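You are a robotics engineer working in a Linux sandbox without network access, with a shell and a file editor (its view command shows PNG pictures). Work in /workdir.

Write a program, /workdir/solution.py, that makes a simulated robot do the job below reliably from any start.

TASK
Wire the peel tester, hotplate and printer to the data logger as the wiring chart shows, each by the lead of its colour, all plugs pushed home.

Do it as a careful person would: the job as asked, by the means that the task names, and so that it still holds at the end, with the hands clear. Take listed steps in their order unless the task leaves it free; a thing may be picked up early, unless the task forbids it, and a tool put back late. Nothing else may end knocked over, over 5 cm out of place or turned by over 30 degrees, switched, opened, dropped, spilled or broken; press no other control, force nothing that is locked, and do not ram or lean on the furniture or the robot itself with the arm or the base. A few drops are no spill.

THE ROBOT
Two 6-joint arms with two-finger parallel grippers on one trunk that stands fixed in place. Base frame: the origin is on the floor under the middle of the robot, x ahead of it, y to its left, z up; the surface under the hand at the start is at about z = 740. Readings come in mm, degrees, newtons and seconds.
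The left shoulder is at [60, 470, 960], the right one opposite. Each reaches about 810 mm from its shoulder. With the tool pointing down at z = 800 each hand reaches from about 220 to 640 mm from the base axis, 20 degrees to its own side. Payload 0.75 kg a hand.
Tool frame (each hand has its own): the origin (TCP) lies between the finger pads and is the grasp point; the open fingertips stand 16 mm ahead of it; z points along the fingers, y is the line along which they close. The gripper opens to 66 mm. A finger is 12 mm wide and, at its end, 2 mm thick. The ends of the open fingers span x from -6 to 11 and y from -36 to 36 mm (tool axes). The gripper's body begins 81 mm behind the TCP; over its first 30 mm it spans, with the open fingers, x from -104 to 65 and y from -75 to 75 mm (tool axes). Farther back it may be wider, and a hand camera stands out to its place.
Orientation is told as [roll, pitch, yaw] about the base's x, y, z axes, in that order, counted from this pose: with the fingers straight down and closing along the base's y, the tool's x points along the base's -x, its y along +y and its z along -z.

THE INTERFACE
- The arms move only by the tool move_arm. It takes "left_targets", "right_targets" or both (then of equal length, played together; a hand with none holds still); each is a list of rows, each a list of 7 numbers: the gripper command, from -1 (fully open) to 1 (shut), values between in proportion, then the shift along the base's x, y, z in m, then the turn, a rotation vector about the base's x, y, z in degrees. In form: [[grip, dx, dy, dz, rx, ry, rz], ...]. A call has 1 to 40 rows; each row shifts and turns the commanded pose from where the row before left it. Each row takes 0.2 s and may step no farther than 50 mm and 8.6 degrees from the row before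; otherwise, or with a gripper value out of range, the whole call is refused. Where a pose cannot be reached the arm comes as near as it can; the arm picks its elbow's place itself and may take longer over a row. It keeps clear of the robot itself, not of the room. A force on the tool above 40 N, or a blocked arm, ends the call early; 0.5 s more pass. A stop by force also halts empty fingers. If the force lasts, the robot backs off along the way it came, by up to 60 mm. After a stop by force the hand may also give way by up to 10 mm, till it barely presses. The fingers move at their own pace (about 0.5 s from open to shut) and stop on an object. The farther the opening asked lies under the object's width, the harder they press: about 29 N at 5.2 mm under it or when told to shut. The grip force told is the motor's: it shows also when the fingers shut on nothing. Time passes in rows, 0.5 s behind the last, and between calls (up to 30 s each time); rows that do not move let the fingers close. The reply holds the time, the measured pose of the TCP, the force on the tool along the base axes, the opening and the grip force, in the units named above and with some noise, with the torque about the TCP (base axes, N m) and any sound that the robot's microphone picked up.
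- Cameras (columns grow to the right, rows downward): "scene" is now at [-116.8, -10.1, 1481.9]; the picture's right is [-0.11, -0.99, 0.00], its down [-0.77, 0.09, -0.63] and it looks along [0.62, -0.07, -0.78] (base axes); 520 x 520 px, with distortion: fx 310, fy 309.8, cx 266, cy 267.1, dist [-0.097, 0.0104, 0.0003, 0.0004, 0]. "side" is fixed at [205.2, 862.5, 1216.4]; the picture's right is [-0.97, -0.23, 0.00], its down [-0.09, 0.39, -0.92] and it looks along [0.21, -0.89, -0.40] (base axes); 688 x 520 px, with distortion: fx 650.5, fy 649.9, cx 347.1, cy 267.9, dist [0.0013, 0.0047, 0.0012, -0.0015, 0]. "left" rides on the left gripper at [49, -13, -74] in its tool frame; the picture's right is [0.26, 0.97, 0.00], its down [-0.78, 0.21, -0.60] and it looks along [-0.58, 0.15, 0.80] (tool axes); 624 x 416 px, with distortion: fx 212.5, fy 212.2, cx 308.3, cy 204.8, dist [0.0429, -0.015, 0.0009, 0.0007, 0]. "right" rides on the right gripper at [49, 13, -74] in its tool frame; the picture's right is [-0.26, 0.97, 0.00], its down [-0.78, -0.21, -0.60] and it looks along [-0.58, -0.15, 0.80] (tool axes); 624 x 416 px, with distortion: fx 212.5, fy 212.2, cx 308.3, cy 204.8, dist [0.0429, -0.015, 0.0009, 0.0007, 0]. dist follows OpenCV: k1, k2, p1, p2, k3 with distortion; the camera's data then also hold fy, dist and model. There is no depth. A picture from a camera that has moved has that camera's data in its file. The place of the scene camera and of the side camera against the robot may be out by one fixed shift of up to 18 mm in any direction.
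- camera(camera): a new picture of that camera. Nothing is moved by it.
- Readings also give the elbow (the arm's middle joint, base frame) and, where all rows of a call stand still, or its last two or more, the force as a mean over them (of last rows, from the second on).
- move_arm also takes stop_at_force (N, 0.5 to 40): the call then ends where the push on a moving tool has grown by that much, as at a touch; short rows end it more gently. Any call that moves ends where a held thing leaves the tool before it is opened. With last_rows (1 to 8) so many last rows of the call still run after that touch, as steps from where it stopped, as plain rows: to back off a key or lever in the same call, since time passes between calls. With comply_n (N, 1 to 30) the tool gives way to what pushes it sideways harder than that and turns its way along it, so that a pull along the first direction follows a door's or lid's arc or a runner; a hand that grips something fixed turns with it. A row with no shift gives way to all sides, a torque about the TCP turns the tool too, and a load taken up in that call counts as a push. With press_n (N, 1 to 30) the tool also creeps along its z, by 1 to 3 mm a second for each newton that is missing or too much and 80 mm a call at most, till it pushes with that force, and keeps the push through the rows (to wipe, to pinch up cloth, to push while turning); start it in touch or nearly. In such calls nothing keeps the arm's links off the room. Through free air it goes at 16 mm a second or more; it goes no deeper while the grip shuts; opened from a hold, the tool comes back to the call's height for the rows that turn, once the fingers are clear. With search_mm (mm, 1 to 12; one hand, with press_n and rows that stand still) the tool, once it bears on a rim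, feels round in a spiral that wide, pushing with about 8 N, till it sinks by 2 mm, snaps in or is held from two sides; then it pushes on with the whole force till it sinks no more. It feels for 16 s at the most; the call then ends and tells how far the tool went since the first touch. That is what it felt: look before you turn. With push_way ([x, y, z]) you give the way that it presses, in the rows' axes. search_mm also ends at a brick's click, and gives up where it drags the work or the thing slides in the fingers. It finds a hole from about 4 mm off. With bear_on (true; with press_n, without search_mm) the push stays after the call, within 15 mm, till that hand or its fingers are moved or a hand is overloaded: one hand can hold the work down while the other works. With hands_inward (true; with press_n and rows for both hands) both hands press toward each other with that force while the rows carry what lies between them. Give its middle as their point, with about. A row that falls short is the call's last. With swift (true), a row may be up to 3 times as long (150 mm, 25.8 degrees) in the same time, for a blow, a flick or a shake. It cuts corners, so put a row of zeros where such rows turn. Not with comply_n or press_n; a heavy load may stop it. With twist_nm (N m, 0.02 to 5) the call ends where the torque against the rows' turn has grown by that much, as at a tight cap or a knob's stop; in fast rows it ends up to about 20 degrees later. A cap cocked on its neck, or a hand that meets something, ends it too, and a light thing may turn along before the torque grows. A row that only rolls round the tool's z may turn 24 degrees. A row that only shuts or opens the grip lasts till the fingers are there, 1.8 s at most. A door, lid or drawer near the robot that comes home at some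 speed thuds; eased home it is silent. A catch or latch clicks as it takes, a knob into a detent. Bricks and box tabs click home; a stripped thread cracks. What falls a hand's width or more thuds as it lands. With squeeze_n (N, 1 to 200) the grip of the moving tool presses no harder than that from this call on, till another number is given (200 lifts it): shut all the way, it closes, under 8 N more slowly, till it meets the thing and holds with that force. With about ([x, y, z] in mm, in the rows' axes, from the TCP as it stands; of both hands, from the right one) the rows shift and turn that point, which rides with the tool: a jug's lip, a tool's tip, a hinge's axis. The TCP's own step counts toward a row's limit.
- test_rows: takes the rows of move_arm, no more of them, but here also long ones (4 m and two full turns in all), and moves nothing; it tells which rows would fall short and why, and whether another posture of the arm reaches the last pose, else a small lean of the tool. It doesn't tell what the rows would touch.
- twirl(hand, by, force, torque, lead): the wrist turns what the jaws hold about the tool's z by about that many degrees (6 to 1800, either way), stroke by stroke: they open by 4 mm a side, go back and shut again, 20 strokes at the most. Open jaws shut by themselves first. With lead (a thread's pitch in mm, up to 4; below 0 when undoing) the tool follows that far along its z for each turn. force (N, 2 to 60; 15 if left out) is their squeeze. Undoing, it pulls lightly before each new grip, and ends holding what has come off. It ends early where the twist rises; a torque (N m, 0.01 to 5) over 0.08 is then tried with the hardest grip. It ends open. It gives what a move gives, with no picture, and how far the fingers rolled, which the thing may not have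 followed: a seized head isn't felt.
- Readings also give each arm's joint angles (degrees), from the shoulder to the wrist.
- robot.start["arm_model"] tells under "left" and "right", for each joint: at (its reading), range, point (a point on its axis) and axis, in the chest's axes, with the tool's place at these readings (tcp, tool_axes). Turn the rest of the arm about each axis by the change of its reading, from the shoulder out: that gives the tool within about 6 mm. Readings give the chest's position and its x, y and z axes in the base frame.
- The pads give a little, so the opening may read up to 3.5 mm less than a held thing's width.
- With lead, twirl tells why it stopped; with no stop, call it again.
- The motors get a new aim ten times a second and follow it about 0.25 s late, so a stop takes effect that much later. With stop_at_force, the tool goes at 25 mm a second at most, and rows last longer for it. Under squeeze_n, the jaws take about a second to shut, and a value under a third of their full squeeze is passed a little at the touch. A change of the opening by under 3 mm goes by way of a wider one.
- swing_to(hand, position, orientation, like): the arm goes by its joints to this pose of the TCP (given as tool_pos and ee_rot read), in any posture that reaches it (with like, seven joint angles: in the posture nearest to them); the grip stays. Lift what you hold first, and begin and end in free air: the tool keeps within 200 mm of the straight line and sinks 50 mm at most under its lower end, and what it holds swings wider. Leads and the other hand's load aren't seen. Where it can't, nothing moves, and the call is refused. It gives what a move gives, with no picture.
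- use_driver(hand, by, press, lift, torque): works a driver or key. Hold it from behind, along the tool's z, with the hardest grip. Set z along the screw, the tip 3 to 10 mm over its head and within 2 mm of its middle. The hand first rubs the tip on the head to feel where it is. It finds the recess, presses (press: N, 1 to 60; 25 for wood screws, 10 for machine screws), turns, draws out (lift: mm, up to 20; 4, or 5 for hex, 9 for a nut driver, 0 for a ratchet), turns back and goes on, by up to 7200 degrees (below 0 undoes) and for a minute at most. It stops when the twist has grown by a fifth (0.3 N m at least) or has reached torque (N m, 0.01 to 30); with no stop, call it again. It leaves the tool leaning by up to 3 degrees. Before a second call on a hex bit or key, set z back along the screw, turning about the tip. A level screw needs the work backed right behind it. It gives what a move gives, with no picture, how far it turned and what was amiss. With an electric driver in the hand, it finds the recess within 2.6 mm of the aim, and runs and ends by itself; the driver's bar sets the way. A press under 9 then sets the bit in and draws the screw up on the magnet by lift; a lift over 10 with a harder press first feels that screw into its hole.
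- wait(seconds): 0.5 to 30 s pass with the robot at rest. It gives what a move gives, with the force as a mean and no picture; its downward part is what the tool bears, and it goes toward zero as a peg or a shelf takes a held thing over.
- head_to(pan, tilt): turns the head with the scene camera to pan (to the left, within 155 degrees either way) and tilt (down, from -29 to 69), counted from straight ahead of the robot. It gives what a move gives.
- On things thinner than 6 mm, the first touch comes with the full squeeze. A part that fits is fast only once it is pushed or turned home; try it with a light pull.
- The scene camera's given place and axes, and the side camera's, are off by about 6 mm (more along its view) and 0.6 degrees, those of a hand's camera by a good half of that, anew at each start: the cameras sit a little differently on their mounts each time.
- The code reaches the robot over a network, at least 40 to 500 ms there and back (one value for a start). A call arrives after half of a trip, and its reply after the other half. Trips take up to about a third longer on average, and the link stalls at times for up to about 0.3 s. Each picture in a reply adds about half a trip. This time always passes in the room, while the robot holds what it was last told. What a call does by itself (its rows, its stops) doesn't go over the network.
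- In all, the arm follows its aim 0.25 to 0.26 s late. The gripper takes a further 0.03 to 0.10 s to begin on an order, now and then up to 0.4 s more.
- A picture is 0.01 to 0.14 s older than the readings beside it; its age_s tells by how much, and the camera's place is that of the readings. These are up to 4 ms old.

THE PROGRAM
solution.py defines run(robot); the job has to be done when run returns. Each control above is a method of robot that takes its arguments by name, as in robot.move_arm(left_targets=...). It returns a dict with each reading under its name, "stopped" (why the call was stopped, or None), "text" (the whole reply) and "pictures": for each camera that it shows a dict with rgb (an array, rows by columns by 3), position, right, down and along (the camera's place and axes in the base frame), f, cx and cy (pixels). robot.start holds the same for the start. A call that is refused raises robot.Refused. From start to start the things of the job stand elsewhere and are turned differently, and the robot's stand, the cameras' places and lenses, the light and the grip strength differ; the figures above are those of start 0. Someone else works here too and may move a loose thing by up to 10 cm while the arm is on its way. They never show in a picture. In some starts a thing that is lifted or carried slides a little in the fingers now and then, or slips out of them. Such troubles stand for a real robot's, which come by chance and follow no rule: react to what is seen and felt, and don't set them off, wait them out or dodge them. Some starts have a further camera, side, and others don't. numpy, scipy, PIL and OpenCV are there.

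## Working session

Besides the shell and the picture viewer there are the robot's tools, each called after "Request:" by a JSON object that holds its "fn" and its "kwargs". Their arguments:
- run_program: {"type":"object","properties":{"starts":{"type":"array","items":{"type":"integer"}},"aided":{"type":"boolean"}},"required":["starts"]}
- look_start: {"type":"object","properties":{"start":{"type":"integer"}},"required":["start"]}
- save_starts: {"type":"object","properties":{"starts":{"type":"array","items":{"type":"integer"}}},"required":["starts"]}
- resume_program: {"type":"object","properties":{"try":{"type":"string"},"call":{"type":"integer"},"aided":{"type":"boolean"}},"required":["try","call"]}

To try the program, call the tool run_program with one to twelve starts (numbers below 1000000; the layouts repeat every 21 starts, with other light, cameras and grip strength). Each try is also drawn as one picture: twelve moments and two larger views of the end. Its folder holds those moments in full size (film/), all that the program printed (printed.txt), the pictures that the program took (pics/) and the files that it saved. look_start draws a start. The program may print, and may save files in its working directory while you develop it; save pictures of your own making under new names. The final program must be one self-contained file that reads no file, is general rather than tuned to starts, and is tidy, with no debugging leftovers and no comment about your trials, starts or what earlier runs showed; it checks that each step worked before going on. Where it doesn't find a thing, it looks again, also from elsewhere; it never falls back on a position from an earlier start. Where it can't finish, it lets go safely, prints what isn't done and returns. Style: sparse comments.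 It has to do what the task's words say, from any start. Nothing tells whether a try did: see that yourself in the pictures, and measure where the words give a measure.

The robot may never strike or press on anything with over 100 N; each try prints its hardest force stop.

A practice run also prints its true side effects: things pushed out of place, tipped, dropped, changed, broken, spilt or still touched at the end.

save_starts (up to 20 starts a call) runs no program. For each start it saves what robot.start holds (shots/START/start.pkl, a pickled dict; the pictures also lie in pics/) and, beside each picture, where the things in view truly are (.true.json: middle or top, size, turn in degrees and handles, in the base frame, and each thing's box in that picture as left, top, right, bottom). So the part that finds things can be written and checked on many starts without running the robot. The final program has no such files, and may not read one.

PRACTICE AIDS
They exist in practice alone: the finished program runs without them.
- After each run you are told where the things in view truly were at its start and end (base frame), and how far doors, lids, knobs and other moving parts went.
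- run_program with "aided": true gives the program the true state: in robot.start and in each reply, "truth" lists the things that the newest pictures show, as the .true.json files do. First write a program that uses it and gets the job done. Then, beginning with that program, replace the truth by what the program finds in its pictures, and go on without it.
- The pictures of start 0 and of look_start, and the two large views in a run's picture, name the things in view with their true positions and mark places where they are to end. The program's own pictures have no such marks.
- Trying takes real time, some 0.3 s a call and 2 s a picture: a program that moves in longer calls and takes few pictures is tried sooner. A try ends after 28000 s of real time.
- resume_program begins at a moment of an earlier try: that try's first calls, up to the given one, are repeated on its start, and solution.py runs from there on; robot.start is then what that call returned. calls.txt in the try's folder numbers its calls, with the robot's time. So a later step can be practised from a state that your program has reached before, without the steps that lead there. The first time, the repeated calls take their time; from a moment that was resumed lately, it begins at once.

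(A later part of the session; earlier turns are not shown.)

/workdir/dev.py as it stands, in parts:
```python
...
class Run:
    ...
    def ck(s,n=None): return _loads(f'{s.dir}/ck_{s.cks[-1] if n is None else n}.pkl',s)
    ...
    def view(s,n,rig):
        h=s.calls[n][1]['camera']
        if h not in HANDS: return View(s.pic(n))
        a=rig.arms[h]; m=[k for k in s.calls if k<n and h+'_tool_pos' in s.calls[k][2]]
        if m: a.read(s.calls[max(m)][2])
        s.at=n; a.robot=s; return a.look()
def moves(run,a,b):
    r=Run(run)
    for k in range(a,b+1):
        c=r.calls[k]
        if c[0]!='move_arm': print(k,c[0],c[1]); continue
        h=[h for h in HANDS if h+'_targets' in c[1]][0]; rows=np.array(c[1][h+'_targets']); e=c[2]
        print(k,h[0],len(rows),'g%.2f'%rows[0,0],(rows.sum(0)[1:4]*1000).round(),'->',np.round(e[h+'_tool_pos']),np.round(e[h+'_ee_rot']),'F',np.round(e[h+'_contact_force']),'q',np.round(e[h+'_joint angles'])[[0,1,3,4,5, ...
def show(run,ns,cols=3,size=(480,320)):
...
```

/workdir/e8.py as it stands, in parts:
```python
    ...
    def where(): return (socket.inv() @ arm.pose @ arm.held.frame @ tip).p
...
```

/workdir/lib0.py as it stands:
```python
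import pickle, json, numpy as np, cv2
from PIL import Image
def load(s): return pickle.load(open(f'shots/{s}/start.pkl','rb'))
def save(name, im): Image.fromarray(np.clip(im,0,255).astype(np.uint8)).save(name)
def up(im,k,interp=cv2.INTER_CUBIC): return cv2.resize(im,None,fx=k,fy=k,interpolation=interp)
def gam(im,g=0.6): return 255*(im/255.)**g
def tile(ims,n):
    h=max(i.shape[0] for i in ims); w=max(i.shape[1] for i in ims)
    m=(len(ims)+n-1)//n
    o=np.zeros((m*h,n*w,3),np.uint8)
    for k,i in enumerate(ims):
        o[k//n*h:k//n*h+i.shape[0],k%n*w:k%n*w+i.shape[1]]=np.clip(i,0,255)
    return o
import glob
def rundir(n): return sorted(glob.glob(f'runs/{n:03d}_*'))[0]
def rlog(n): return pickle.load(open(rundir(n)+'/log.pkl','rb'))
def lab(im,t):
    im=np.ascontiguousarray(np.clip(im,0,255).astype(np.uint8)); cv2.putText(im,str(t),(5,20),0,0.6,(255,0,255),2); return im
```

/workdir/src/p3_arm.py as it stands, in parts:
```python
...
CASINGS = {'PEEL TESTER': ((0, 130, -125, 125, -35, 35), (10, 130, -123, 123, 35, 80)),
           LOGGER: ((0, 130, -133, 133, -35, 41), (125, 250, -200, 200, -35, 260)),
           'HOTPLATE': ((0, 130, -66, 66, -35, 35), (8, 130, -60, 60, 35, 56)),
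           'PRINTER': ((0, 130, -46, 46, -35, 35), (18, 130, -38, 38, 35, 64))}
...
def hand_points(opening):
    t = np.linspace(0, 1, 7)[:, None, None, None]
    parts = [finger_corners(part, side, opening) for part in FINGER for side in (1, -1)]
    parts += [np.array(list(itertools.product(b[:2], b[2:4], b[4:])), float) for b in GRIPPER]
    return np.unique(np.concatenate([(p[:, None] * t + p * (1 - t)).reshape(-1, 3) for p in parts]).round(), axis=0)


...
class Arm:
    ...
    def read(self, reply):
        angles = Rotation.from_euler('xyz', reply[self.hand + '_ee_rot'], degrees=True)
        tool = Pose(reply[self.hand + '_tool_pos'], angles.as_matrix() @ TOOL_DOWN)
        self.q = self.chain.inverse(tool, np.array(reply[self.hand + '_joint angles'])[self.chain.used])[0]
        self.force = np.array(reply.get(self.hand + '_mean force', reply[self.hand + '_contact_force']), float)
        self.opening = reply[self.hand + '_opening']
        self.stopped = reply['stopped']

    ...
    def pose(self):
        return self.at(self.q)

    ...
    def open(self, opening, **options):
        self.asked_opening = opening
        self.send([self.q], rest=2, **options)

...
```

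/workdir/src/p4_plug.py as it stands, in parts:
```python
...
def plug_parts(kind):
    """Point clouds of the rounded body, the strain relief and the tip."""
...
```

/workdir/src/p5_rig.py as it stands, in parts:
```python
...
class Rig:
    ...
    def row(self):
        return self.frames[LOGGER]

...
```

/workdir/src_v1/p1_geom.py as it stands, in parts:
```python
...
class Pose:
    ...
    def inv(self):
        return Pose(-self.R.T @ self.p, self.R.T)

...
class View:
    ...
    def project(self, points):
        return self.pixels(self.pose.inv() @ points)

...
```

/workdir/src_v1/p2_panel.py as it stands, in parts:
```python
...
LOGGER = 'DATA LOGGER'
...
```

Request:
{"fn": "run_program", "kwargs": {"starts": [3,4,7], "aided": true}}

```text
start 3: the program ran to its end; ended at 1093 s after 589 calls; force stops 0; side effects: none; picture: runs/018_start3/film.png
truly, at the start (base frame, mm): red lead middle [458.0, 63.0, 742.0]; red plug middle [416.0, 209.0, 746.0], turned 9.0 degrees; red plug middle [455.0, 215.0, 746.0], turned 9.0 degrees; blue lead middle [315.0, -63.0, 743.0]; blue plug middle [286.0, -212.0, 746.0], turned 170.0 degrees; blue plug middle [326.0, -214.0, 746.0], turned -180.0 degrees; black lead middle [470.0, 176.0, 743.0]; black plug middle [434.0, 324.0, 746.0], turned -6.0 degrees; black plug middle [474.0, 319.0, 746.0], turned -6.0 degrees; yellow lead middle [294.0, 168.0, 744.0]; yellow plug middle [258.0, 315.0, 746.0], turned 6.0 degrees; yellow plug middle [297.0, 319.0, 746.0], turned 3.0 degrees; orange lead middle [399.0, -67.0, 742.0]; orange plug middle [422.0, -214.0, 746.0], turned -169.0 degrees; orange plug middle [460.0, -205.0, 746.0], turned -159.0 degrees; green lead middle [278.0, -221.0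, 743.0]
truly, at the end (base frame, mm): red lead middle [424.0, 28.0, 745.0]; red plug middle [340.0, 117.0, 748.0], turned -18.0 degrees; red plug middle [456.0, 213.0, 746.0], turned 7.0 degrees; blue lead middle [318.0, -63.0, 743.0]; blue plug middle [286.0, -212.0, 746.0], turned 171.0 degrees; blue plug middle [338.0, -215.0, 746.0], turned -179.0 degrees; black lead middle [476.0, 56.0, 755.0]; black plug middle [444.0, 252.0, 746.0], turned -5.0 degrees; black plug middle [520.0, -21.0, 775.0], turned -90.0 degrees; yellow lead middle [294.0, 168.0, 743.0]; yellow plug middle [258.0, 315.0, 746.0], turned 6.0 degrees; yellow plug middle [297.0, 319.0, 746.0], turned 3.0 degrees; orange lead middle [399.0, -67.0, 742.0]; orange plug middle [422.0, -214.0, 746.0], turned -169.0 degrees; orange plug middle [460.0, -205.0, 746.0], turned -160.0 degrees; green lead middle [352.0, -168.0, 750.0]

start 4: the program ran to its end; ended at 904 s after 543 calls; force stops 1, the hardest at 40 N; side effects: none; picture: runs/018_start4/film.png
truly, at the start (base frame, mm): red lead middle [366.0, 129.0, 742.0]; red plug middle [368.0, 281.0, 746.0], turned -8.0 degrees; red plug middle [408.0, 275.0, 746.0], turned -8.0 degrees; blue lead middle [262.0, -73.0, 742.0]; blue plug middle [294.0, -222.0, 746.0], turned -160.0 degrees; blue plug middle [332.0, -208.0, 746.0], turned -160.0 degrees; black lead middle [458.0, 259.0, 742.0]; black plug middle [435.0, 407.0, 746.0], turned 1.0 degrees; black plug middle [475.0, 408.0, 746.0], turned 1.0 degrees; yellow lead middle [267.0, 294.0, 742.0]; yellow plug middle [311.0, 439.0, 746.0], turned -24.0 degrees; yellow plug middle [347.0, 422.0, 746.0], turned -24.0 degrees; orange lead middle [415.0,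 -126.0, 743.0]; orange plug middle [463.0, -269.0, 746.0], turned -157.0 degrees; orange plug middle [492.0, -250.0, 746.0], turned -159.0 degrees; green lead middle [393.0, -125.0, 744.0]
truly, at the end (base frame, mm): red lead middle [256.0, 112.0, 740.0]; red plug middle [367.0, 237.0, 746.0], turned -43.0 degrees; red plug middle [411.0, 89.0, 747.0], turned -85.0 degrees; blue lead middle [242.0, -82.0, 740.0]; blue plug middle [294.0, -222.0, 746.0], turned -159.0 degrees; blue plug middle [331.0, -207.0, 746.0], turned -152.0 degrees; black lead middle [298.0, 32.0, 752.0]; black plug middle [425.0, 125.0, 746.0], turned -81.0 degrees; black plug middle [405.0, 56.0, 748.0], turned -89.0 degrees; yellow lead middle [267.0, 294.0, 742.0]; yellow plug middle [311.0, 439.0, 746.0], turned -24.0 degrees; yellow plug middle [347.0, 422.0, 746.0], turned -24.0 degrees; orange lead middle [415.0, -126.0, 743.0]; orange plug middle [463.0, -269.0, 746.0], turned -157.0 degrees; orange plug middle [492.0, -250.0, 746.0], turned -159.0 degrees; green lead middle [396.0, -83.0, 749.0]

start 7: the program ran to its end; ended at 41 s after 17 calls; force stops 0; side effects: none; picture: runs/018_start7/film.png
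truly, at the start (base frame, mm): red lead middle [466.0, 322.0, 745.0]; red plug middle [390.0, 449.0, 746.0], turned 26.0 degrees; red plug middle [426.0, 467.0, 746.0], turned 26.0 degrees; blue lead middle [301.0, 26.0, 742.0]; blue plug middle [304.0, -125.0, 746.0], turned -171.0 degrees; blue plug middle [344.0, -119.0, 746.0], turned -171.0 degrees; black lead middle [423.0, 166.0, 742.0]; black plug middle [432.0, 315.0, 746.0], turned -11.0 degrees; black plug middle [471.0, 308.0, 746.0], turned -11.0 degrees; yellow lead middle [270.0, 324.0, 742.0]; yellow plug middle [286.0, 475.0, 746.0], turned -14.0 degrees; yellow plug middle [325.0, 465.0, 746.0], turned -14.0 degrees; orange lead middle [480.0, -107.0, 742.0]; orange plug middle [454.0, -248.0, 746.0], turned 166.0 degrees; orange plug middle [493.0, -258.0, 746.0], turned 166.0 degrees; green lead middle [374.0, -99.0, 742.0]
truly, at the end (base frame, mm): red lead middle [466.0, 322.0, 745.0]; red plug middle [390.0, 449.0, 746.0], turned 26.0 degrees; red plug middle [426.0, 467.0, 746.0], turned 26.0 degrees; blue lead middle [301.0, 26.0, 742.0]; blue plug middle [304.0, -125.0, 746.0], turned -171.0 degrees; blue plug middle [344.0, -119.0, 746.0], turned -171.0 degrees; black lead middle [423.0, 166.0, 742.0]; black plug middle [432.0, 315.0, 746.0], turned -11.0 degrees; black plug middle [471.0, 308.0, 746.0], turned -11.0 degrees; yellow lead middle [270.0, 324.0, 742.0]; yellow plug middle [286.0, 475.0, 746.0], turned -14.0 degrees; yellow plug middle [325.0, 465.0, 746.0], turned -14.0 degrees; orange lead middle [480.0, -107.0, 742.0]; orange plug middle [454.0, -248.0, 746.0], turned 166.0 degrees; orange plug middle [493.0, -258.0, 746.0], turned 166.0 degrees; green lead middle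 [374.0, -99.0, 742.0]
Traceback (most recent call last):
  File "solution.py", line 1537, in harness
    else: main(r)
          ~~~~^^^
  File "solution.py", line 1553, in main
    for a in job.arms.values(): job.survey(a)
                                ~~~~~~~~~~^^^
  File "solution.py", line 979, in survey
    view = self.visit(arm, pose)
  File "solution.py", line 954, in visit
    self.travel(arm, pose, step, rest=2)
    ~~~~~~~~~~~^^^^^^^^^^^^^^^^^^^^^^^^^
  File "solution.py", line 905, in travel
    raise Trouble('the %s arm did not get there' % arm.hand)
<run_path>.Trouble: the left arm did not get there
```

```bash
cd /workdir; for s in 3 4; do ./lg 018_start$s | grep -a "TRIAL\|truth\|TROUBLE\|push" | cut -c1-130 | sed 's/push //; s/TRIAL/T/'; done
```

```text
[53] T OUT 1 (0, 0)
[70] left OUT 1 0 True [-1.55 0.58 -1.02] [-1.55 0.58 -1.02] [10.9 -0.52 0.05] -35 57.67 11.50
[70] truth ([521.0, -21.0, 776.0], -89.0, 91)
[79] T OUT 1 (2.5, 0)
[96] left OUT 1 0 True [-1.67 -0.37 -1.15] [-1.67 -0.37 -1.15] [10.52 -2.45 0.25] -35 57.94 11.50
[96] truth ([521.0, -21.0, 776.0], -90.0, 91)
[105] T OUT 1 (-2.5, 0)
[117] left OUT 1 0 False [-1.27 -0.22 0.12] [-1.27 -0.22 0.12] [ 1.07 -4.75 1.19] -35 59.06 11.50
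[131] left OUT 1 1 False [-0.69 1.4 1.05] [ 2. -8.14 -2.81] [ 1.92 -8.38 -3.31] -35 52.20 11.50
[146] left OUT 1 2 True [-1.95 2.8 2.77] [10.01 3.22 1.58] [10.51 2.29 0.81] -35 52.70 11.50
[146] truth ([521.0, -21.0, 777.0], -89.0, 88)
[156] T OUT 1 (0, 2.5)
[174] left OUT 1 0 True [-1.6 -0.22 -1.15] [-1.6 -0.22 -1.15] [10.91 -0.18 -2.18] -35 56.59 11.50
[174] truth ([521.0, -21.0, 776.0], -89.0, 90)
[183] T OUT 1 (0, -2.5)
[196] left OUT 1 0 False [-1.52 -0.18 0.14] [-1.52 -0.18 0.14] [ 1.55 -3.68 -0.49] -35 59.82 11.50
[208] left OUT 1 1 False [-2.31 1.62 1.01] [ 2.85 -10.78 -5.04] [ 2.84 -10.97 -5.16] -35 48.95 11.50
[225] left OUT 1 2 True [-2.02 2.6 2.48] [9.41 0.92 4.58] [10.46 0.61 4.04] -35 46.75 11.50
[225] truth ([520.0, -21.0, 778.0], -87.0, 85)
[234] T OUT 1 None
[251] left OUT 1 0 True [-1.78 0.39 0.37] [-1.78 0.39 0.37] [11.82 0.01 0.64] -35 56.76 11.50
[253] truth ([520.0, -22.0, 775.0], -90.0, 92)
[254] truth ([520.0, -22.0, 775.0], -90.0, 92)
[265] T CH 3 (0, 0)
[277] left CH 3 0 False [-1.56 0.12 -0.22] [-1.56 0.12 -0.22] [ 0.68 -0.05 -1.82] -35 68.63 11.00
[294] left CH 3 1 False [-1.51 1.39 1.63] [ 8.62 0.06 -2.47] [10.06 -0.36 -3.21] -35 61.78 11.00
[309] left CH 3 2 False [-1.78 2.34 3.06] [ 5.45 0.72 -1.59] [ 6.1 0.8 -2.28] -35 58.73 11.00
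[327] left CH 3 3 False [-1.79 -0.35 -0.64] [ 8.49 -0.43 -3.28] [11.26 -0.63 -3.57] -35 62.63 11.00
[344] left CH 3 4 False [-2.32 1.57 0.59] [ 5.31 0.52 -2.14] [ 6.49 0.49 -2.19] -35 57.15 11.00
[359] left CH 3 5 False [-1.55 2.35 2.58] [ 5.36 1.17 -1.06] [ 5.8 0.9 -1.55] -35 59.22 11.00
[361] TROUBLE the red plug did not go into CH 3
[380] T NET (0, 0)
[391] right NET 0 False [-1.54 0.86 -0.15] [-1.54 0.86 -0.15] [-0.96 1.09 -0.01] 0 71.28 14.60
[406] right NET 1 True [-2.58 -2.15 0.38] [8.41 0.68 1.53] [10.4 0.72 1.53] 0 67.11 14.60
[406] truth None
[414] T NET (2.5, 0)
[425] right NET 0 False [-2.23 0.68 0.07] [-2.23 0.68 0.07] [-2.39 1.35 -2.01] 0 70.78 14.60
[439] right NET 1 False [-2.57 -0.11 2.22] [-1.46 2. -0.01] [-1.24 2.18 -1.18] 0 67.47 14.70
[456] right NET 2 True [-2.61 -4.11 0.55] [10.42 -0.58 2.3 ] [10.82 -0.57 2.19] 0 54.52 14.60
[456] truth None
[464] T NET (-2.5, 0)
[482] right NET 0 True [-2.65 0.86 -0.4 ] [-2.65 0.86 -0.4 ] [9.92 3.44 1.44] 0 59.02 14.60
[482] truth None
[491] T NET (0, 2.5)
[509] right NET 0 True [-1.52 0.06 -0.11] [-1.52 0.06 -0.11] [10.12 1.34 -0.29] 0 58.24 14.60
[509] truth None
[517] T NET (0, -2.5)
[528] right NET 0 False [-2.95 0.77 -0.64] [-2.95 0.77 -0.64] [-3.06 2.66 -1.2 ] 0 63.57 14.60
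[548] right NET 1 True [-2.8 -0.31 1.51] [4.66 1.59 1.69] [10.02 1.67 2.24] 0 56.68 14.60
[548] truth None
[558] T NET None
[570] right NET 0 False [-1.85 -0.31 0.56] [-1.85 -0.31 0.56] [ 2.03 0.8 -0.54] 0 61.63 14.60
[586] right NET 1 True [-1.89 -0.28 1.65] [10.5 1.34 0.61] [10.59 1.45 0.78] 0 53.47 14.60
[588] truth None
[589] truth None
[51] T OUT 1 (0, 0)
[68] left OUT 1 0 True [-2.6 -0.04 -0.55] [-2.6 -0.04 -0.55] [ 8.96 -0.29 -1.07] -35 74.30 11.80
[68] truth ([521.0, 29.0, 776.0], -90.0, 91)
[76] T OUT 1 (2.5, 0)
[95] left OUT 1 0 True [-1.66 0.55 -0.21] [-1.66 0.55 -0.21] [ 8.77 -2.24 -0.72] -35 74.17 11.80
[95] truth ([521.0, 29.0, 776.0], -90.0, 90)
[103] T OUT 1 (-2.5, 0)
[114] left OUT 1 0 False [-0.72 -0.03 -0.24] [-0.72 -0.03 -0.24] [-1.56 -2.09 -1.03] -35 75.82 11.80
[126] left OUT 1 1 False [-0.7 1.29 0.36] [-0.39 -4.5 -2.86] [-0.62 -4.84 -2.76] -35 68.07 11.80
[146] left OUT 1 2 False [-2.05 2.24 1.98] [ 5.14 0.63 -0.85] [ 5.32 -4.9 -1.59] -35 66.77 11.80
[157] TROUBLE the left arm was stopped: stopped in row 3 (left hand): the force on the tool passed its limit at 40 N (the readings
[176] T CH 3 (0, 0)
[188] left CH 3 0 False [-1.56 -0.67 0.41] [-1.56 -0.67 0.41] [-0.29 -0.74 -0.57] -21 76.73 10.90
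[205] left CH 3 1 True [-0.98 1.47 1.38] [12.15 0.24 -0.28] [12.91 -0.13 -0.64] -21 72.24 10.90
[205] truth ([523.0, 71.0, 776.0], -90.0, 91)
[217] T CH 3 (2.5, 0)
[229] left CH 3 0 False [-1.57 -0.67 -0.06] [-1.57 -0.67 -0.06] [ 1.39 -2.04 -0.48] -21 77.36 10.90
[245] left CH 3 1 True [-2.04 0.95 1.6 ] [12.62 -2.22 -0.94] [12.86 -2.59 -1.45] -21 71.71 10.90
[245] truth ([523.0, 71.0, 776.0], -90.0, 91)
[254] T CH 3 (-2.5, 0)
[265] left CH 3 0 False [-1.12 -0.76 0.18] [-1.12 -0.76 0.18] [-1.77 -4.11 -0.16] -21 76.46 10.90
[279] left CH 3 1 False [-1.13 0.81 1.92] [-0.52 -6.37 -4.44] [-0.65 -3.44 -3.77] -21 72.11 10.90
[292] left CH 3 2 False [-0.96 2.05 3.99] [ 1.05 -1.08 3.5 ] [ 1.35 -1.27 4.33] -21 70.95 10.90
[305] left CH 3 3 False [-2.08 0.05 -0.44] [-0.91 -7.37 -3.58] [-0.89 -9.01 -4.88] -21 77.25 10.90
[317] left CH 3 4 False [-2.13 0.25 1.72] [ 0.42 -1.09 0.55] [ 0.13 -1.95 0.78] -21 75.99 11.00
[336] left CH 3 5 False [-1.85 2.58 1.46] [4.33 5.14 4.92] [6.4 4.31 3.04] -21 83.39 10.90
[338] TROUBLE the red plug did not go into CH 3
[359] T NET (0, 0)
[378] right NET 0 True [-1.52 -0.12 0.09] [-1.52 -0.12 0.09] [12.47 1.05 0.04] 0 56.36 14.90
[378] truth None
[387] T NET (2.5, 0)
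[398] right NET 0 False [-1.33 -0.1 -0.59] [-1.33 -0.1 -0.59] [-0.77 0.78 -1.75] 0 58.83 14.90
[416] right NET 1 True [-1.5 -1.63 2.12] [12.47 -1.72 -0.7 ] [12.32 -1.73 -1.2 ] 0 51.39 14.90
[416] truth None
[426] T NET (-2.5, 0)
[446] right NET 0 True [-2.54 0.29 0.12] [-2.54 0.29 0.12] [12.92 2.7 -0.32] 0 56.28 14.90
[446] truth None
[456] T NET (0, 2.5)
[474] right NET 0 True [-0.3 0.3 -0.06] [-0.3 0.3 -0.06] [12.68 0.18 -2.21] 0 55.47 14.90
[474] truth None
[483] T NET (0, -2.5)
[494] right NET 0 False [-1.25 -0.19 -0.71] [-1.25 -0.19 -0.71] [-0.9 0.01 -3.18] 0 60.35 14.90
[512] right NET 1 True [-1.92 -0.88 1.26] [7.87 0.91 1.16] [12.75 0.9 1.24] 0 54.84 14.90
[512] truth None
[521] T NET None
[540] right NET 0 True [-1.23 -0.88 -0.3 ] [-1.23 -0.88 -0.3 ] [12.69 0.66 -0.54] 0 56.64 14.90
[542] truth None
[543] truth None
```

```bash
cd /workdir; ./lg 018_start3 | awk -F'[][]' '$2>=262 && $2<=362' | grep -a "shove\|slip\|hold" | cut -c1-120; cat > tr2.py <<'E'
import sys
exec(open('dev.py').read())
r=Run(sys.argv[1]); h=sys.argv[5] if len(sys.argv)>5 else 'left'
for k in range(int(sys.argv[3]),int(sys.argv[4])+1):
    c=r.calls[k]; e=c[2]
    if c[0]!='move_arm': continue
    t=e.get('truth') or []
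    p=[(x['centre'],x['yaw'],x['tilt']) for x in t if x['name']==sys.argv[2]+' plug' and x['centre'][2]>760]
    print(k,'P' if 'press_n' in c[1] else '',(np.array(c[1][h+'_targets']).sum(0)[1:4]*1000).round(1),np.array(e[h+'_tool_pos']),np.array(e[h+'_ee_rot']),np.array(e[h+'_contact_force']),str(p).replace('.0','').replace(' ',''),e.get('heard') or '')
E
python3 tr2.py 018_start3 red 283 295; python3 tr2.py 018_start4 black 137 157
```

```text
[264] hold 11.10 [-0.77 0.99 13.73] [-0.42 0.99 -0.97 -0.07 -0.16 1.26] 0.70
[267] slip? [-0.7 -3.14] [-1.6 0.2 -4.06] 0.64
[276] shove 4 False 2.77 8.00 [-14.1 9.6 4.9]
[280] slip? [ 0.16 -0.01] [ 0.05 -0.06 -0.85] 0.60
[293] shove 6 False 1.83 20.00 [-25.3 15.3 7.7]
[297] slip? [1.77 1.11] [ 0.31 0.51 -2.81] 0.63
[308] shove 4 False 0.92 12.00 [-24.5 16.1 7.8]
[312] slip? [0.11 0.02] [ 0.1 -0.11 -0.82] 0.62
[326] shove 7 False 3.07 20.00 [-28.7 18.2 7.1]
[330] slip? [1.22 0.15] [-0.26 0.65 -2.97] 0.66
[343] shove 6 False 1.67 20.00 [-29.6 18. 7. ]
[347] slip? [ 0.31 -0.39] [-0.19 0.08 -2.18] 0.69
[358] shove 4 False 0.73 12.00 [-26. 16.1 8.4]
283  [4.3 0.5 1.2] [509.6  34.5 792.7] [-37.9  -6.9   5.2] [-4.4  3.4  0.8] [([506,21,778],-91,90)] 
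284  [1.1 0.1 0.5] [510.1  34.5 793.5] [-37.9  -6.8   5.2] [-3.8  2.9  1.8] [([507,22,778],-91,90)] 
285  [ 2.   0.1 -0.1] [512.1  34.8 793.9] [-37.9  -6.8   5.2] [-5.2  2.8  1.2] [([509,22,778],-91,90)] 
286 P [0. 0. 0.] [522.4  34.2 792.1] [-37.5  -4.3   3.2] [-3.5  2.2  2.4] [([519,21,776],-91,90)] 
287  [ 1.   1.8 -5.8] [522.4  34.  792.3] [-37.3  -4.1   3.3] [-9.1  6.   3.6] [([519,21,776],-91,90)] 
288  [ 2.5  0.  -0. ] [522.5  33.7 792.5] [-37.2  -3.4   3.6] [-15.2  10.5   7. ] [([519,21,776],-90,89)] 
289  [4.9 2.2 2.4] [522.8  33.4 792.5] [-37.2  -3.1   3.8] [-14.2  11.    8.6] [([519,21,776],-90,89)] 
290  [5.  2.2 2.4] [522.9  33.3 792.4] [-37.2  -3.1   3.8] [-18.6  12.5   7.9] [([519,21,776],-90,89)] 
291  [4.8 2.3 2.4] [522.9  33.  792. ] [-36.9  -3.2   3.8] [-20.5  13.2   7.2] [([519,21,776],-90,89)] 
292  [4.7 2.3 2.4] [523.9  32.7 791.6] [-37.   -3.1   4.5] [-19.7  11.7   7.3] [([520,21,776],-89,89)] 
293  [5.6 2.4 2.5] [524.1  32.5 791.6] [-37.   -2.9   4.7] [-25.3  15.3   7.7] [([520,20,776],-88,89)] 
294  [-26.6 -15.   -6.8] [523.7  32.9 791.9] [-36.8  -2.8   5. ] [-4.9  3.   4. ] [([520,20,776],-88,89)] 
295  [-25.2  -1.8   5.7] [498.5  34.4 786. ] [-36.   -2.5   4.9] [ 6.9 -5.  -3.5] [([494,22,770],-88,89)] 
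137  [ 2.5  0.  -0. ] [515.9  35.7 787.2] [-33.7  -8.8   4.1] [-7.7  5.8  3.5] [([516,26,773],-92,60)] 
138  [4.5 2.  2.5] [516.   35.6 787.3] [-33.7  -8.5   4.3] [-8.9  4.5  1.9] [([516,26,773],-92,59)] 
139  [4.7 2.  2.6] [516.3  35.3 787.6] [-33.9  -8.3   4.6] [-10.7   6.1   2.9] [([516,26,774],-92,59)] 
140  [4.9 2.1 2.6] [516.4  34.9 787.7] [-34.   -7.9   4.9] [-18.9  10.8   4. ] [([516,25,774],-91,59)] 
141  [4.7 2.1 2.6] [516.6  34.7 787.5] [-33.9  -8.1   4.9] [-16.1   8.3   3.6] [([516,25,774],-91,59)] 
142  [4.8 2.2 2.6] [516.5  32.7 787.9] [-33.9  -8.9   4.3] [-13.8   6.4   1.9] [([516,23,774],-92,60)] 
143  [4.5 2.2 2.6] [516.5  32.6 787.9] [-33.8  -9.    4.2] [-18.8   7.9   2. ] [([516,23,774],-92,60)] 
144  [4.5 2.3 2.6] [516.8  31.8 788.3] [-33.7  -8.9   4.4] [-19.5   8.    2.8] [([516,22,774],-92,59)] 
145  [4.8 2.4 2.6] [516.8  31.7 788.3] [-33.7  -8.9   4.3] [-26.5  12.4   0.5] [([516,22,774],-92,59)] 
146  [-40.3 -23.9 -15.5] [516.2  30.6 788.2] [-33.7  -9.1   4.2] [ 2.2 -2.6 -0.3] [([516,21,774],-92,59)] 
147  [-21.2  -2.6   5.5] [495.9  32.5 781.9] [-33.3  -8.7   4.2] [ 6.2 -4.3 -3.3] [([495,23,768],-92,59)] 
148  [-9.1  2.5 25.6] [485.8  32.8 809.2] [-36.2 -13.2   9.7] [ 5.  -4.6 -3.1] [([487,22,795],-90,64)] 
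150  [ 11.9   4.6 -31.9] [497.   35.9 791.4] [-36.7 -13.4   9.4] [-3.8  3.   2.1] [([498,25,778],-91,64)] 
151  [ 2.7 -0.5 -4.3] [500.   35.5 787.4] [-36.4 -13.    9.5] [-4.   3.9  1.1] [([501,25,774],-90,64)] 
152  [ 3.9 -0.3  0.2] [503.8  35.  787.5] [-36.4 -13.1   9.5] [-4.1  2.9  1.2] [([505,24,774],-90,64)] 
153  [2.1 0.1 0.1] [506.3  34.7 787.3] [-36.4 -13.    9.5] [-5.2  3.7  1.9] [([508,24,774],-90,64)] 
154  [1.1 0.2 0.3] [506.8  35.5 787.4] [-36.3 -13.    9.5] [-3.8  2.5  1.1] [([508,25,774],-90,64)] 
155 P [0. 0. 0.] [517.9  29.7 786.9] [-35.9  -7.2   6.8] [-24.3   5.1  -5.9] [([516,19,773],-89,54)] 
156  [ 1.1  1.8 -5.8] [518.3  29.5 786.8] [-35.8  -7.1   7. ] [-27.4   7.6   1.5] [([517,19,773],-88,54)] 
157  [ 2.5  0.  -0. ] [517.7  28.2 786.6] [-35.7  -5.9   7.4] [ 0.6 -1.5 -0.7] [([516,18,773],-87,52)] 
```

```bash
cd /workdir; cat > db1.py <<'E'
exec(open('dev.py').read())
def clr(run,ck,ns,h='left'):
    r=Run(run); job=r.ck(min(c for c in r.cks if c>=ck)); arm=job.arms[h]
    for n in ns:
        arm.read(r.calls[n][2]); P=arm.pose@hand_points(12)
        loc=job.row.inv()@P; box=np.array(CASINGS[LOGGER][0]); d=np.maximum(box[::2]-loc,loc-box[1::2]).max(1); i=d.argmin()
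        d2=np.where(hand_points(12)[:,2]<-30,d,99); j=d2.argmin()
        print(n,'gap %.1f'%d[i],hand_points(12)[i],loc[i].round(),'body %.1f'%d2[j],hand_points(12)[j],loc[j].round(),'tilt %.1f'%np.degrees(np.arcsin(arm.pose.R[0,2])))
clr('018_start3',280,[285,286,289,293,326,343]); clr('018_start3',55,[68,69,250]); clr('018_start4',55,[66,67,204])
E
python3 db1.py; ./lg 018_start3 | grep -a "way\|above\|down " | cut -c1-150
```

```text
285 gap 12.7 [-32.  75. -81.] [-13. 139.  39.] body 12.7 [-32.  75. -81.] [-13. 139.  39.] tilt 10.7
286 gap 2.4 [-25.  26. -56.] [-2. 83. 43.] body 2.4 [-25.  26. -56.] [-2. 83. 43.] tilt 7.7
289 gap 2.5 [-25.  26. -56.] [-1. 82. 44.] body 2.5 [-25.  26. -56.] [-1. 82. 44.] tilt 7.1
293 gap 1.9 [-25.  26. -56.] [-1. 82. 43.] body 1.9 [-25.  26. -56.] [-1. 82. 43.] tilt 7.5
326 gap 1.5 [-25.  26. -56.] [-1. 81. 42.] body 1.5 [-25.  26. -56.] [-1. 81. 42.] tilt 8.7
343 gap 2.8 [-32.  75. -81.] [  4. 136.  41.] body 2.8 [-32.  75. -81.] [  4. 136.  41.] tilt 4.1
68 gap 9.2 [-25.  19. -56.] [-9. 35. 49.] body 9.2 [-25.  19. -56.] [-9. 35. 49.] tilt 15.4
69 gap 7.7 [-25.  22. -56.] [-8. 38. 47.] body 7.7 [-25.  22. -56.] [-8. 38. 47.] tilt 15.3
250 gap 5.8 [-32.  75. -81.] [-6. 96. 39.] body 5.8 [-32.  75. -81.] [-6. 96. 39.] tilt 14.9
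66 gap 10.0 [-25.  17. -56.] [-10.  35.  51.] body 10.0 [-25.  17. -56.] [-10.  35.  51.] tilt 15.3
67 gap 9.5 [-25.  19. -56.] [-10.  36.  50.] body 9.5 [-25.  19. -56.] [-10.  36.  50.] tilt 15.0
204 gap 8.5 [-21.  23. -44.] [-8. 64. 48.] body 8.5 [-21.  23. -44.] [-8. 64. 48.] tilt 12.7
[45] above [479.45 322.26 745.23] [ 1.71 -0.07 0. ] 0.91 1.00
[48] down [ 2.56 -0.71 1.42] 27.00 0.91 [-1.8 1.2 2.2]
[259] above [422.11 209.65 746.07] [ 3.9 -0.12 0. ] 0.99 1.00
[262] down [0.64 0.8 0.05] 26 0.47 [-2.1 1.9 1.4]
[362] put down [376.93 82.31 746. ] -0.00
[374] above [ 330.99 -358.8 748.15] [-0.87 -0.75 -0.01] 1.00 1.00
[377] down [-0.24 -0.82 -0.59] 29.00 0.00 [-1.9 -0.1 1.9]
```

```bash
cd /workdir; cat > db2.py <<'E'
exec(open('dev.py').read())
ims=[]
for run,cks in (('018_start3',(55,267,382)),('018_start4',(53,178,361)),('016_start6',None)):
    r=Run(run)
    if cks is None: cks=[c for c in r.cks if r.calls[c][0]=='camera' and r.ck(c).arms[r.calls[c][1]['camera']].held][:5:2]
    for ck in cks:
        ck=min(c for c in r.cks if c>=ck); job=r.ck(ck); v=r.view(ck,job); arm=v.arm; kind=arm.held.kind
        c=np.rint(v.project(v.tool@arm.held.frame@np.array([12.,0,0]))).astype(int); k=5
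        im=cv2.resize(v.rgb[c[1]-45:c[1]+35,c[0]-40:c[0]+40].astype(np.uint8),None,fx=k,fy=k,interpolation=cv2.INTER_CUBIC)
        for p in v.project(v.tool@arm.held.frame@plug_parts(kind)[2]):
            cv2.circle(im,tuple(np.rint((p-[c[0]-40,c[1]-45]+0.5)*k).astype(int)),1,(255,0,255),-1)
        ims.append(lab(im,ck))
save('v/a.png',tile(ims,3))
E
python3 db2.py
```

```text
Traceback (most recent call last):
  File "/workdir/db2.py", line 5, in <module>
    if cks is None: cks=[c for c in r.cks if r.calls[c][0]=='camera' and r.ck(c).arms[r.calls[c][1]['camera']].held][:5:2]
                                                                         ~~~~~~~~~~~~^^^^^^^^^^^^^^^^^^^^^^^^^
KeyError: 'scene'
```

View /workdir/v/a.png

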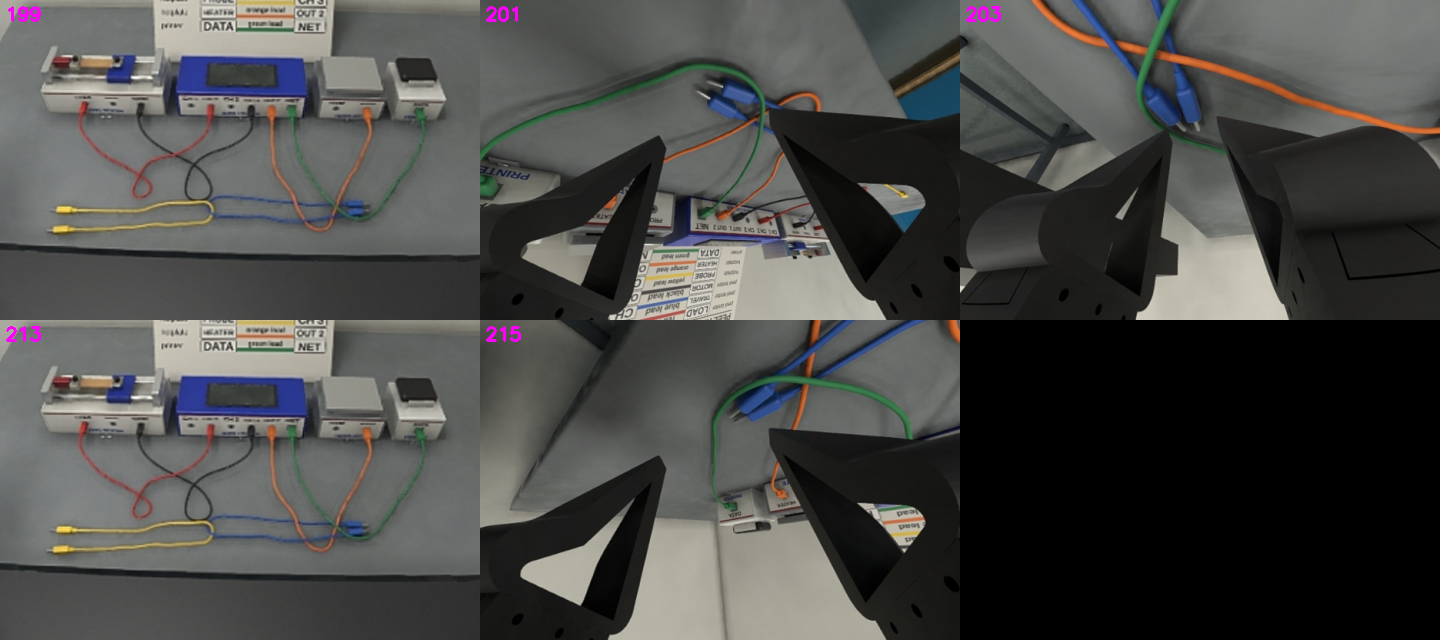

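```bash
cd /workdir; sed -i "s/if r.calls\[c\]\[0\]=='camera' and r.ck/if r.calls[c][0]=='camera' and r.calls[c][1]['camera'] in HANDS and r.ck/; s/c\[1\]-45:c\[1\]+35/c[1]-35:c[1]+45/; s/c\[1\]-45\]/c[1]-35]/" db2.py; python3 db2.py
```

```text
(no output)
```

View /workdir/v/a.png

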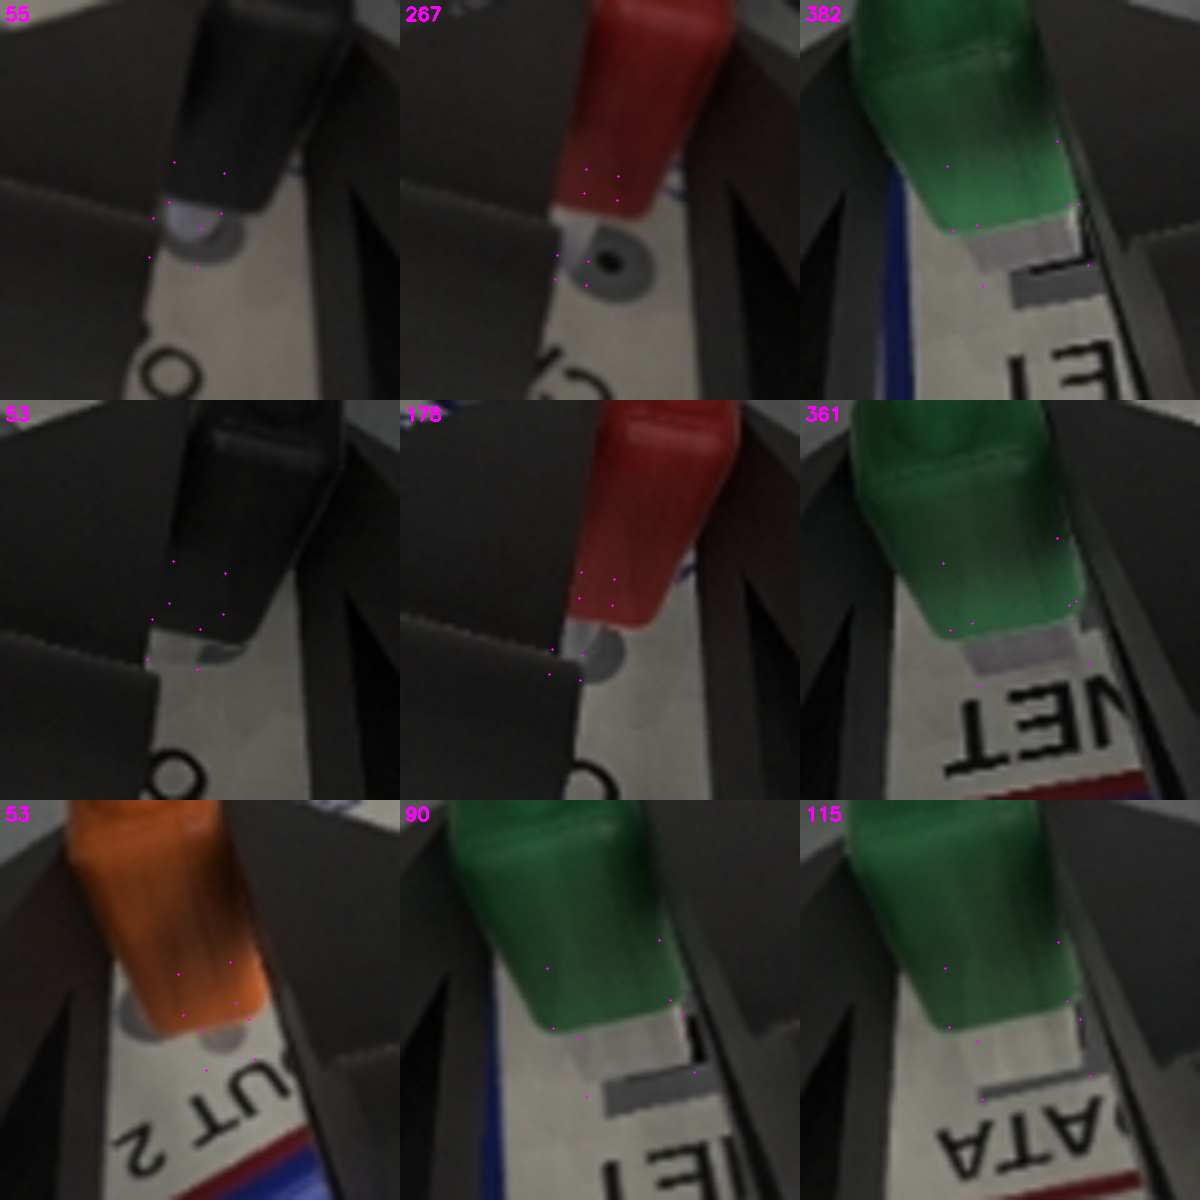

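```bash
cd /workdir; python3 - <<'E'
exec(open('dev.py').read())
for run in ('018_start7','016_start5'):
    r=Run(run); n=max(r.calls); moves(run,n-4,n); print(r.calls[n][2]['text'][:420]); 
    rows=np.array(r.calls[n][1][[k for k in r.calls[n][1] if 'targets' in k][0]]); print(len(rows), np.round(rows[:,1:]*[1000,1000,1000,1,1,1]).astype(int).tolist())
print(r.ck if 0 else '')
import pickle; s=pickle.load(open('shots/3/start.pkl','rb')); print(s['arm_model']['left']['range'])
E
```

```text
13 l 5 g-1.00 [-2. 82. -3.] -> [450. 391. 849.] [  0. -60.   9.] F [ 4. -2. -3.] q [ 26.  16. 144.  46. -44. -17.] 65.9  
14 camera {'camera': 'left'}
15 l 4 g-1.00 [-0. 77. -2.] -> [451. 468. 849.] [ -1. -59.  20.] F [ 3.  0. -4.] q [ 14.  15. 145.  43. -44. -15.] 65.9  
16 camera {'camera': 'left'}
17 l 19 g-1.00 [  17. -100.   37.] -> [433. 319. 820.] [-23. -26.  22.] F [-1. -0. -4.] q [ 22.  14. 134.  11.  -2.  28.] 65.9  
clock: 41.0
left_tool_pos: [433.4, 318.7, 820.2]
left_ee_rot: [-22.8, -26.5, 21.7]
left_contact_force: [-1.2, -0.1, -4.2]
left_moment: [-0.02, -0.14, -0.03]
left_opening: 65.9
left_gripper_force: 0.1
left_joint angles: [22.2, 13.6, 0.0, 133.8, 10.9, -1.7, 27.5]
left_elbow: [180.0, 420.5, 1237.1]
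left hand out of reach, approached as far as the arm can: row 9 (row 9: the arm can't take that pose from this posture; sho
19 [[13, -32, 0, -6, 0, -4], [3, -26, -4, -5, 2, -4], [0, -24, -4, -5, 3, -3], [-3, -21, -4, -4, 3, -3], [-5, -18, -4, -3, 4, -2], [-6, -14, -4, -2, 4, -1], [-6, -10, -3, -1, 4, -1], [-6, -6, -3, 0, 4, 0], [-5, -2, -2, 1, 3, 0], [-4, 1, -1, 2, 3, 1], [-2, 4, 1, 3, 2, 2], [1, 6, 3, 3, 1, 2], [3, 8, 6, 3, 0, 3], [5, 9, 9, 4, -1, 3], [8, 9, 12, 4, -2, 3], [9, 9, 15, 3, -4, 4], [11, 8, 18, 3, -5, 4], [0, 0, 0, 0, 0, 0], [0, 0, 0, 0, 0, 0]]
40 r 4 g-1.00 [ -2. -74.  -3.] -> [ 396. -322.  843.] [ -5. -58. -12.] F [ 2.  3. -3.] q [ 49.  18. 139. -97.  52. 150.] 65.9  
41 camera {'camera': 'right'}
42 r 9 g-1.00 [12. 98. 27.] -> [ 410. -227.  873.] [ -4. -40. -28.] F [-3. -4.  1.] q [ 52.  22. 108. -49.  59. 112.] 65.9  
43 camera {'camera': 'right'}
44 r 15 g-1.00 [  10. -111.    2.] -> [ 418. -311.  855.] [  2. -36.  19.] F [ 3.  1. -1.] q [ 24.   6. 136. -15.   2.  18.] 65.9  
clock: 93.5
left_tool_pos: [318.1, 469.2, 966.3]
left_ee_rot: [-5.5, 0.1, 3.2]
left_contact_force: [0.8, 0.2, -1.0]
left_moment: [-0.05, 0.02, 0.01]
left_opening: 65.9
left_gripper_force: 0.2
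left_joint angles: [-4.1, -15.9, 0.0, 125.3, 5.8, 70.9, -2.8]
left_elbow: [34.3, 468.1, 1265.2]
right_tool_pos: [418.4, -311.1, 854.6]
right_ee_rot: [2.3, -36.0, 19.3]
right_contact_force: [3.3, 1.1, -1.4]
right_moment: [-0.09, 
15 [[3, -13, -2, 1, 4, 5], [2, -9, -7, 1, 3, 5], [1, -8, -6, 1, 2, 5], [1, -8, -5, 1, 2, 5], [1, -7, -3, 1, 1, 5], [0, -7, -2, 1, 0, 5], [0, -7, 0, 1, -1, 5], [0, -7, 1, 1, -1, 5], [0, -8, 3, 1, -2, 4], [0, -8, 4, 1, -3, 4], [0, -9, 5, 0, -3, 4], [0, -9, 6, 0, -4, 3], [0, -10, 8, 0, -5, 3], [0, 0, 0, 0, 0, 0], [0, 0, 0, 0, 0, 0]]

[[-175.0, 175.0], [-104.0, 70.0], [0.0, 0.0], [2.0, 178.0], [-175.0, 175.0], [-105.0, 126.0], [-175.0, 175.0]]
```

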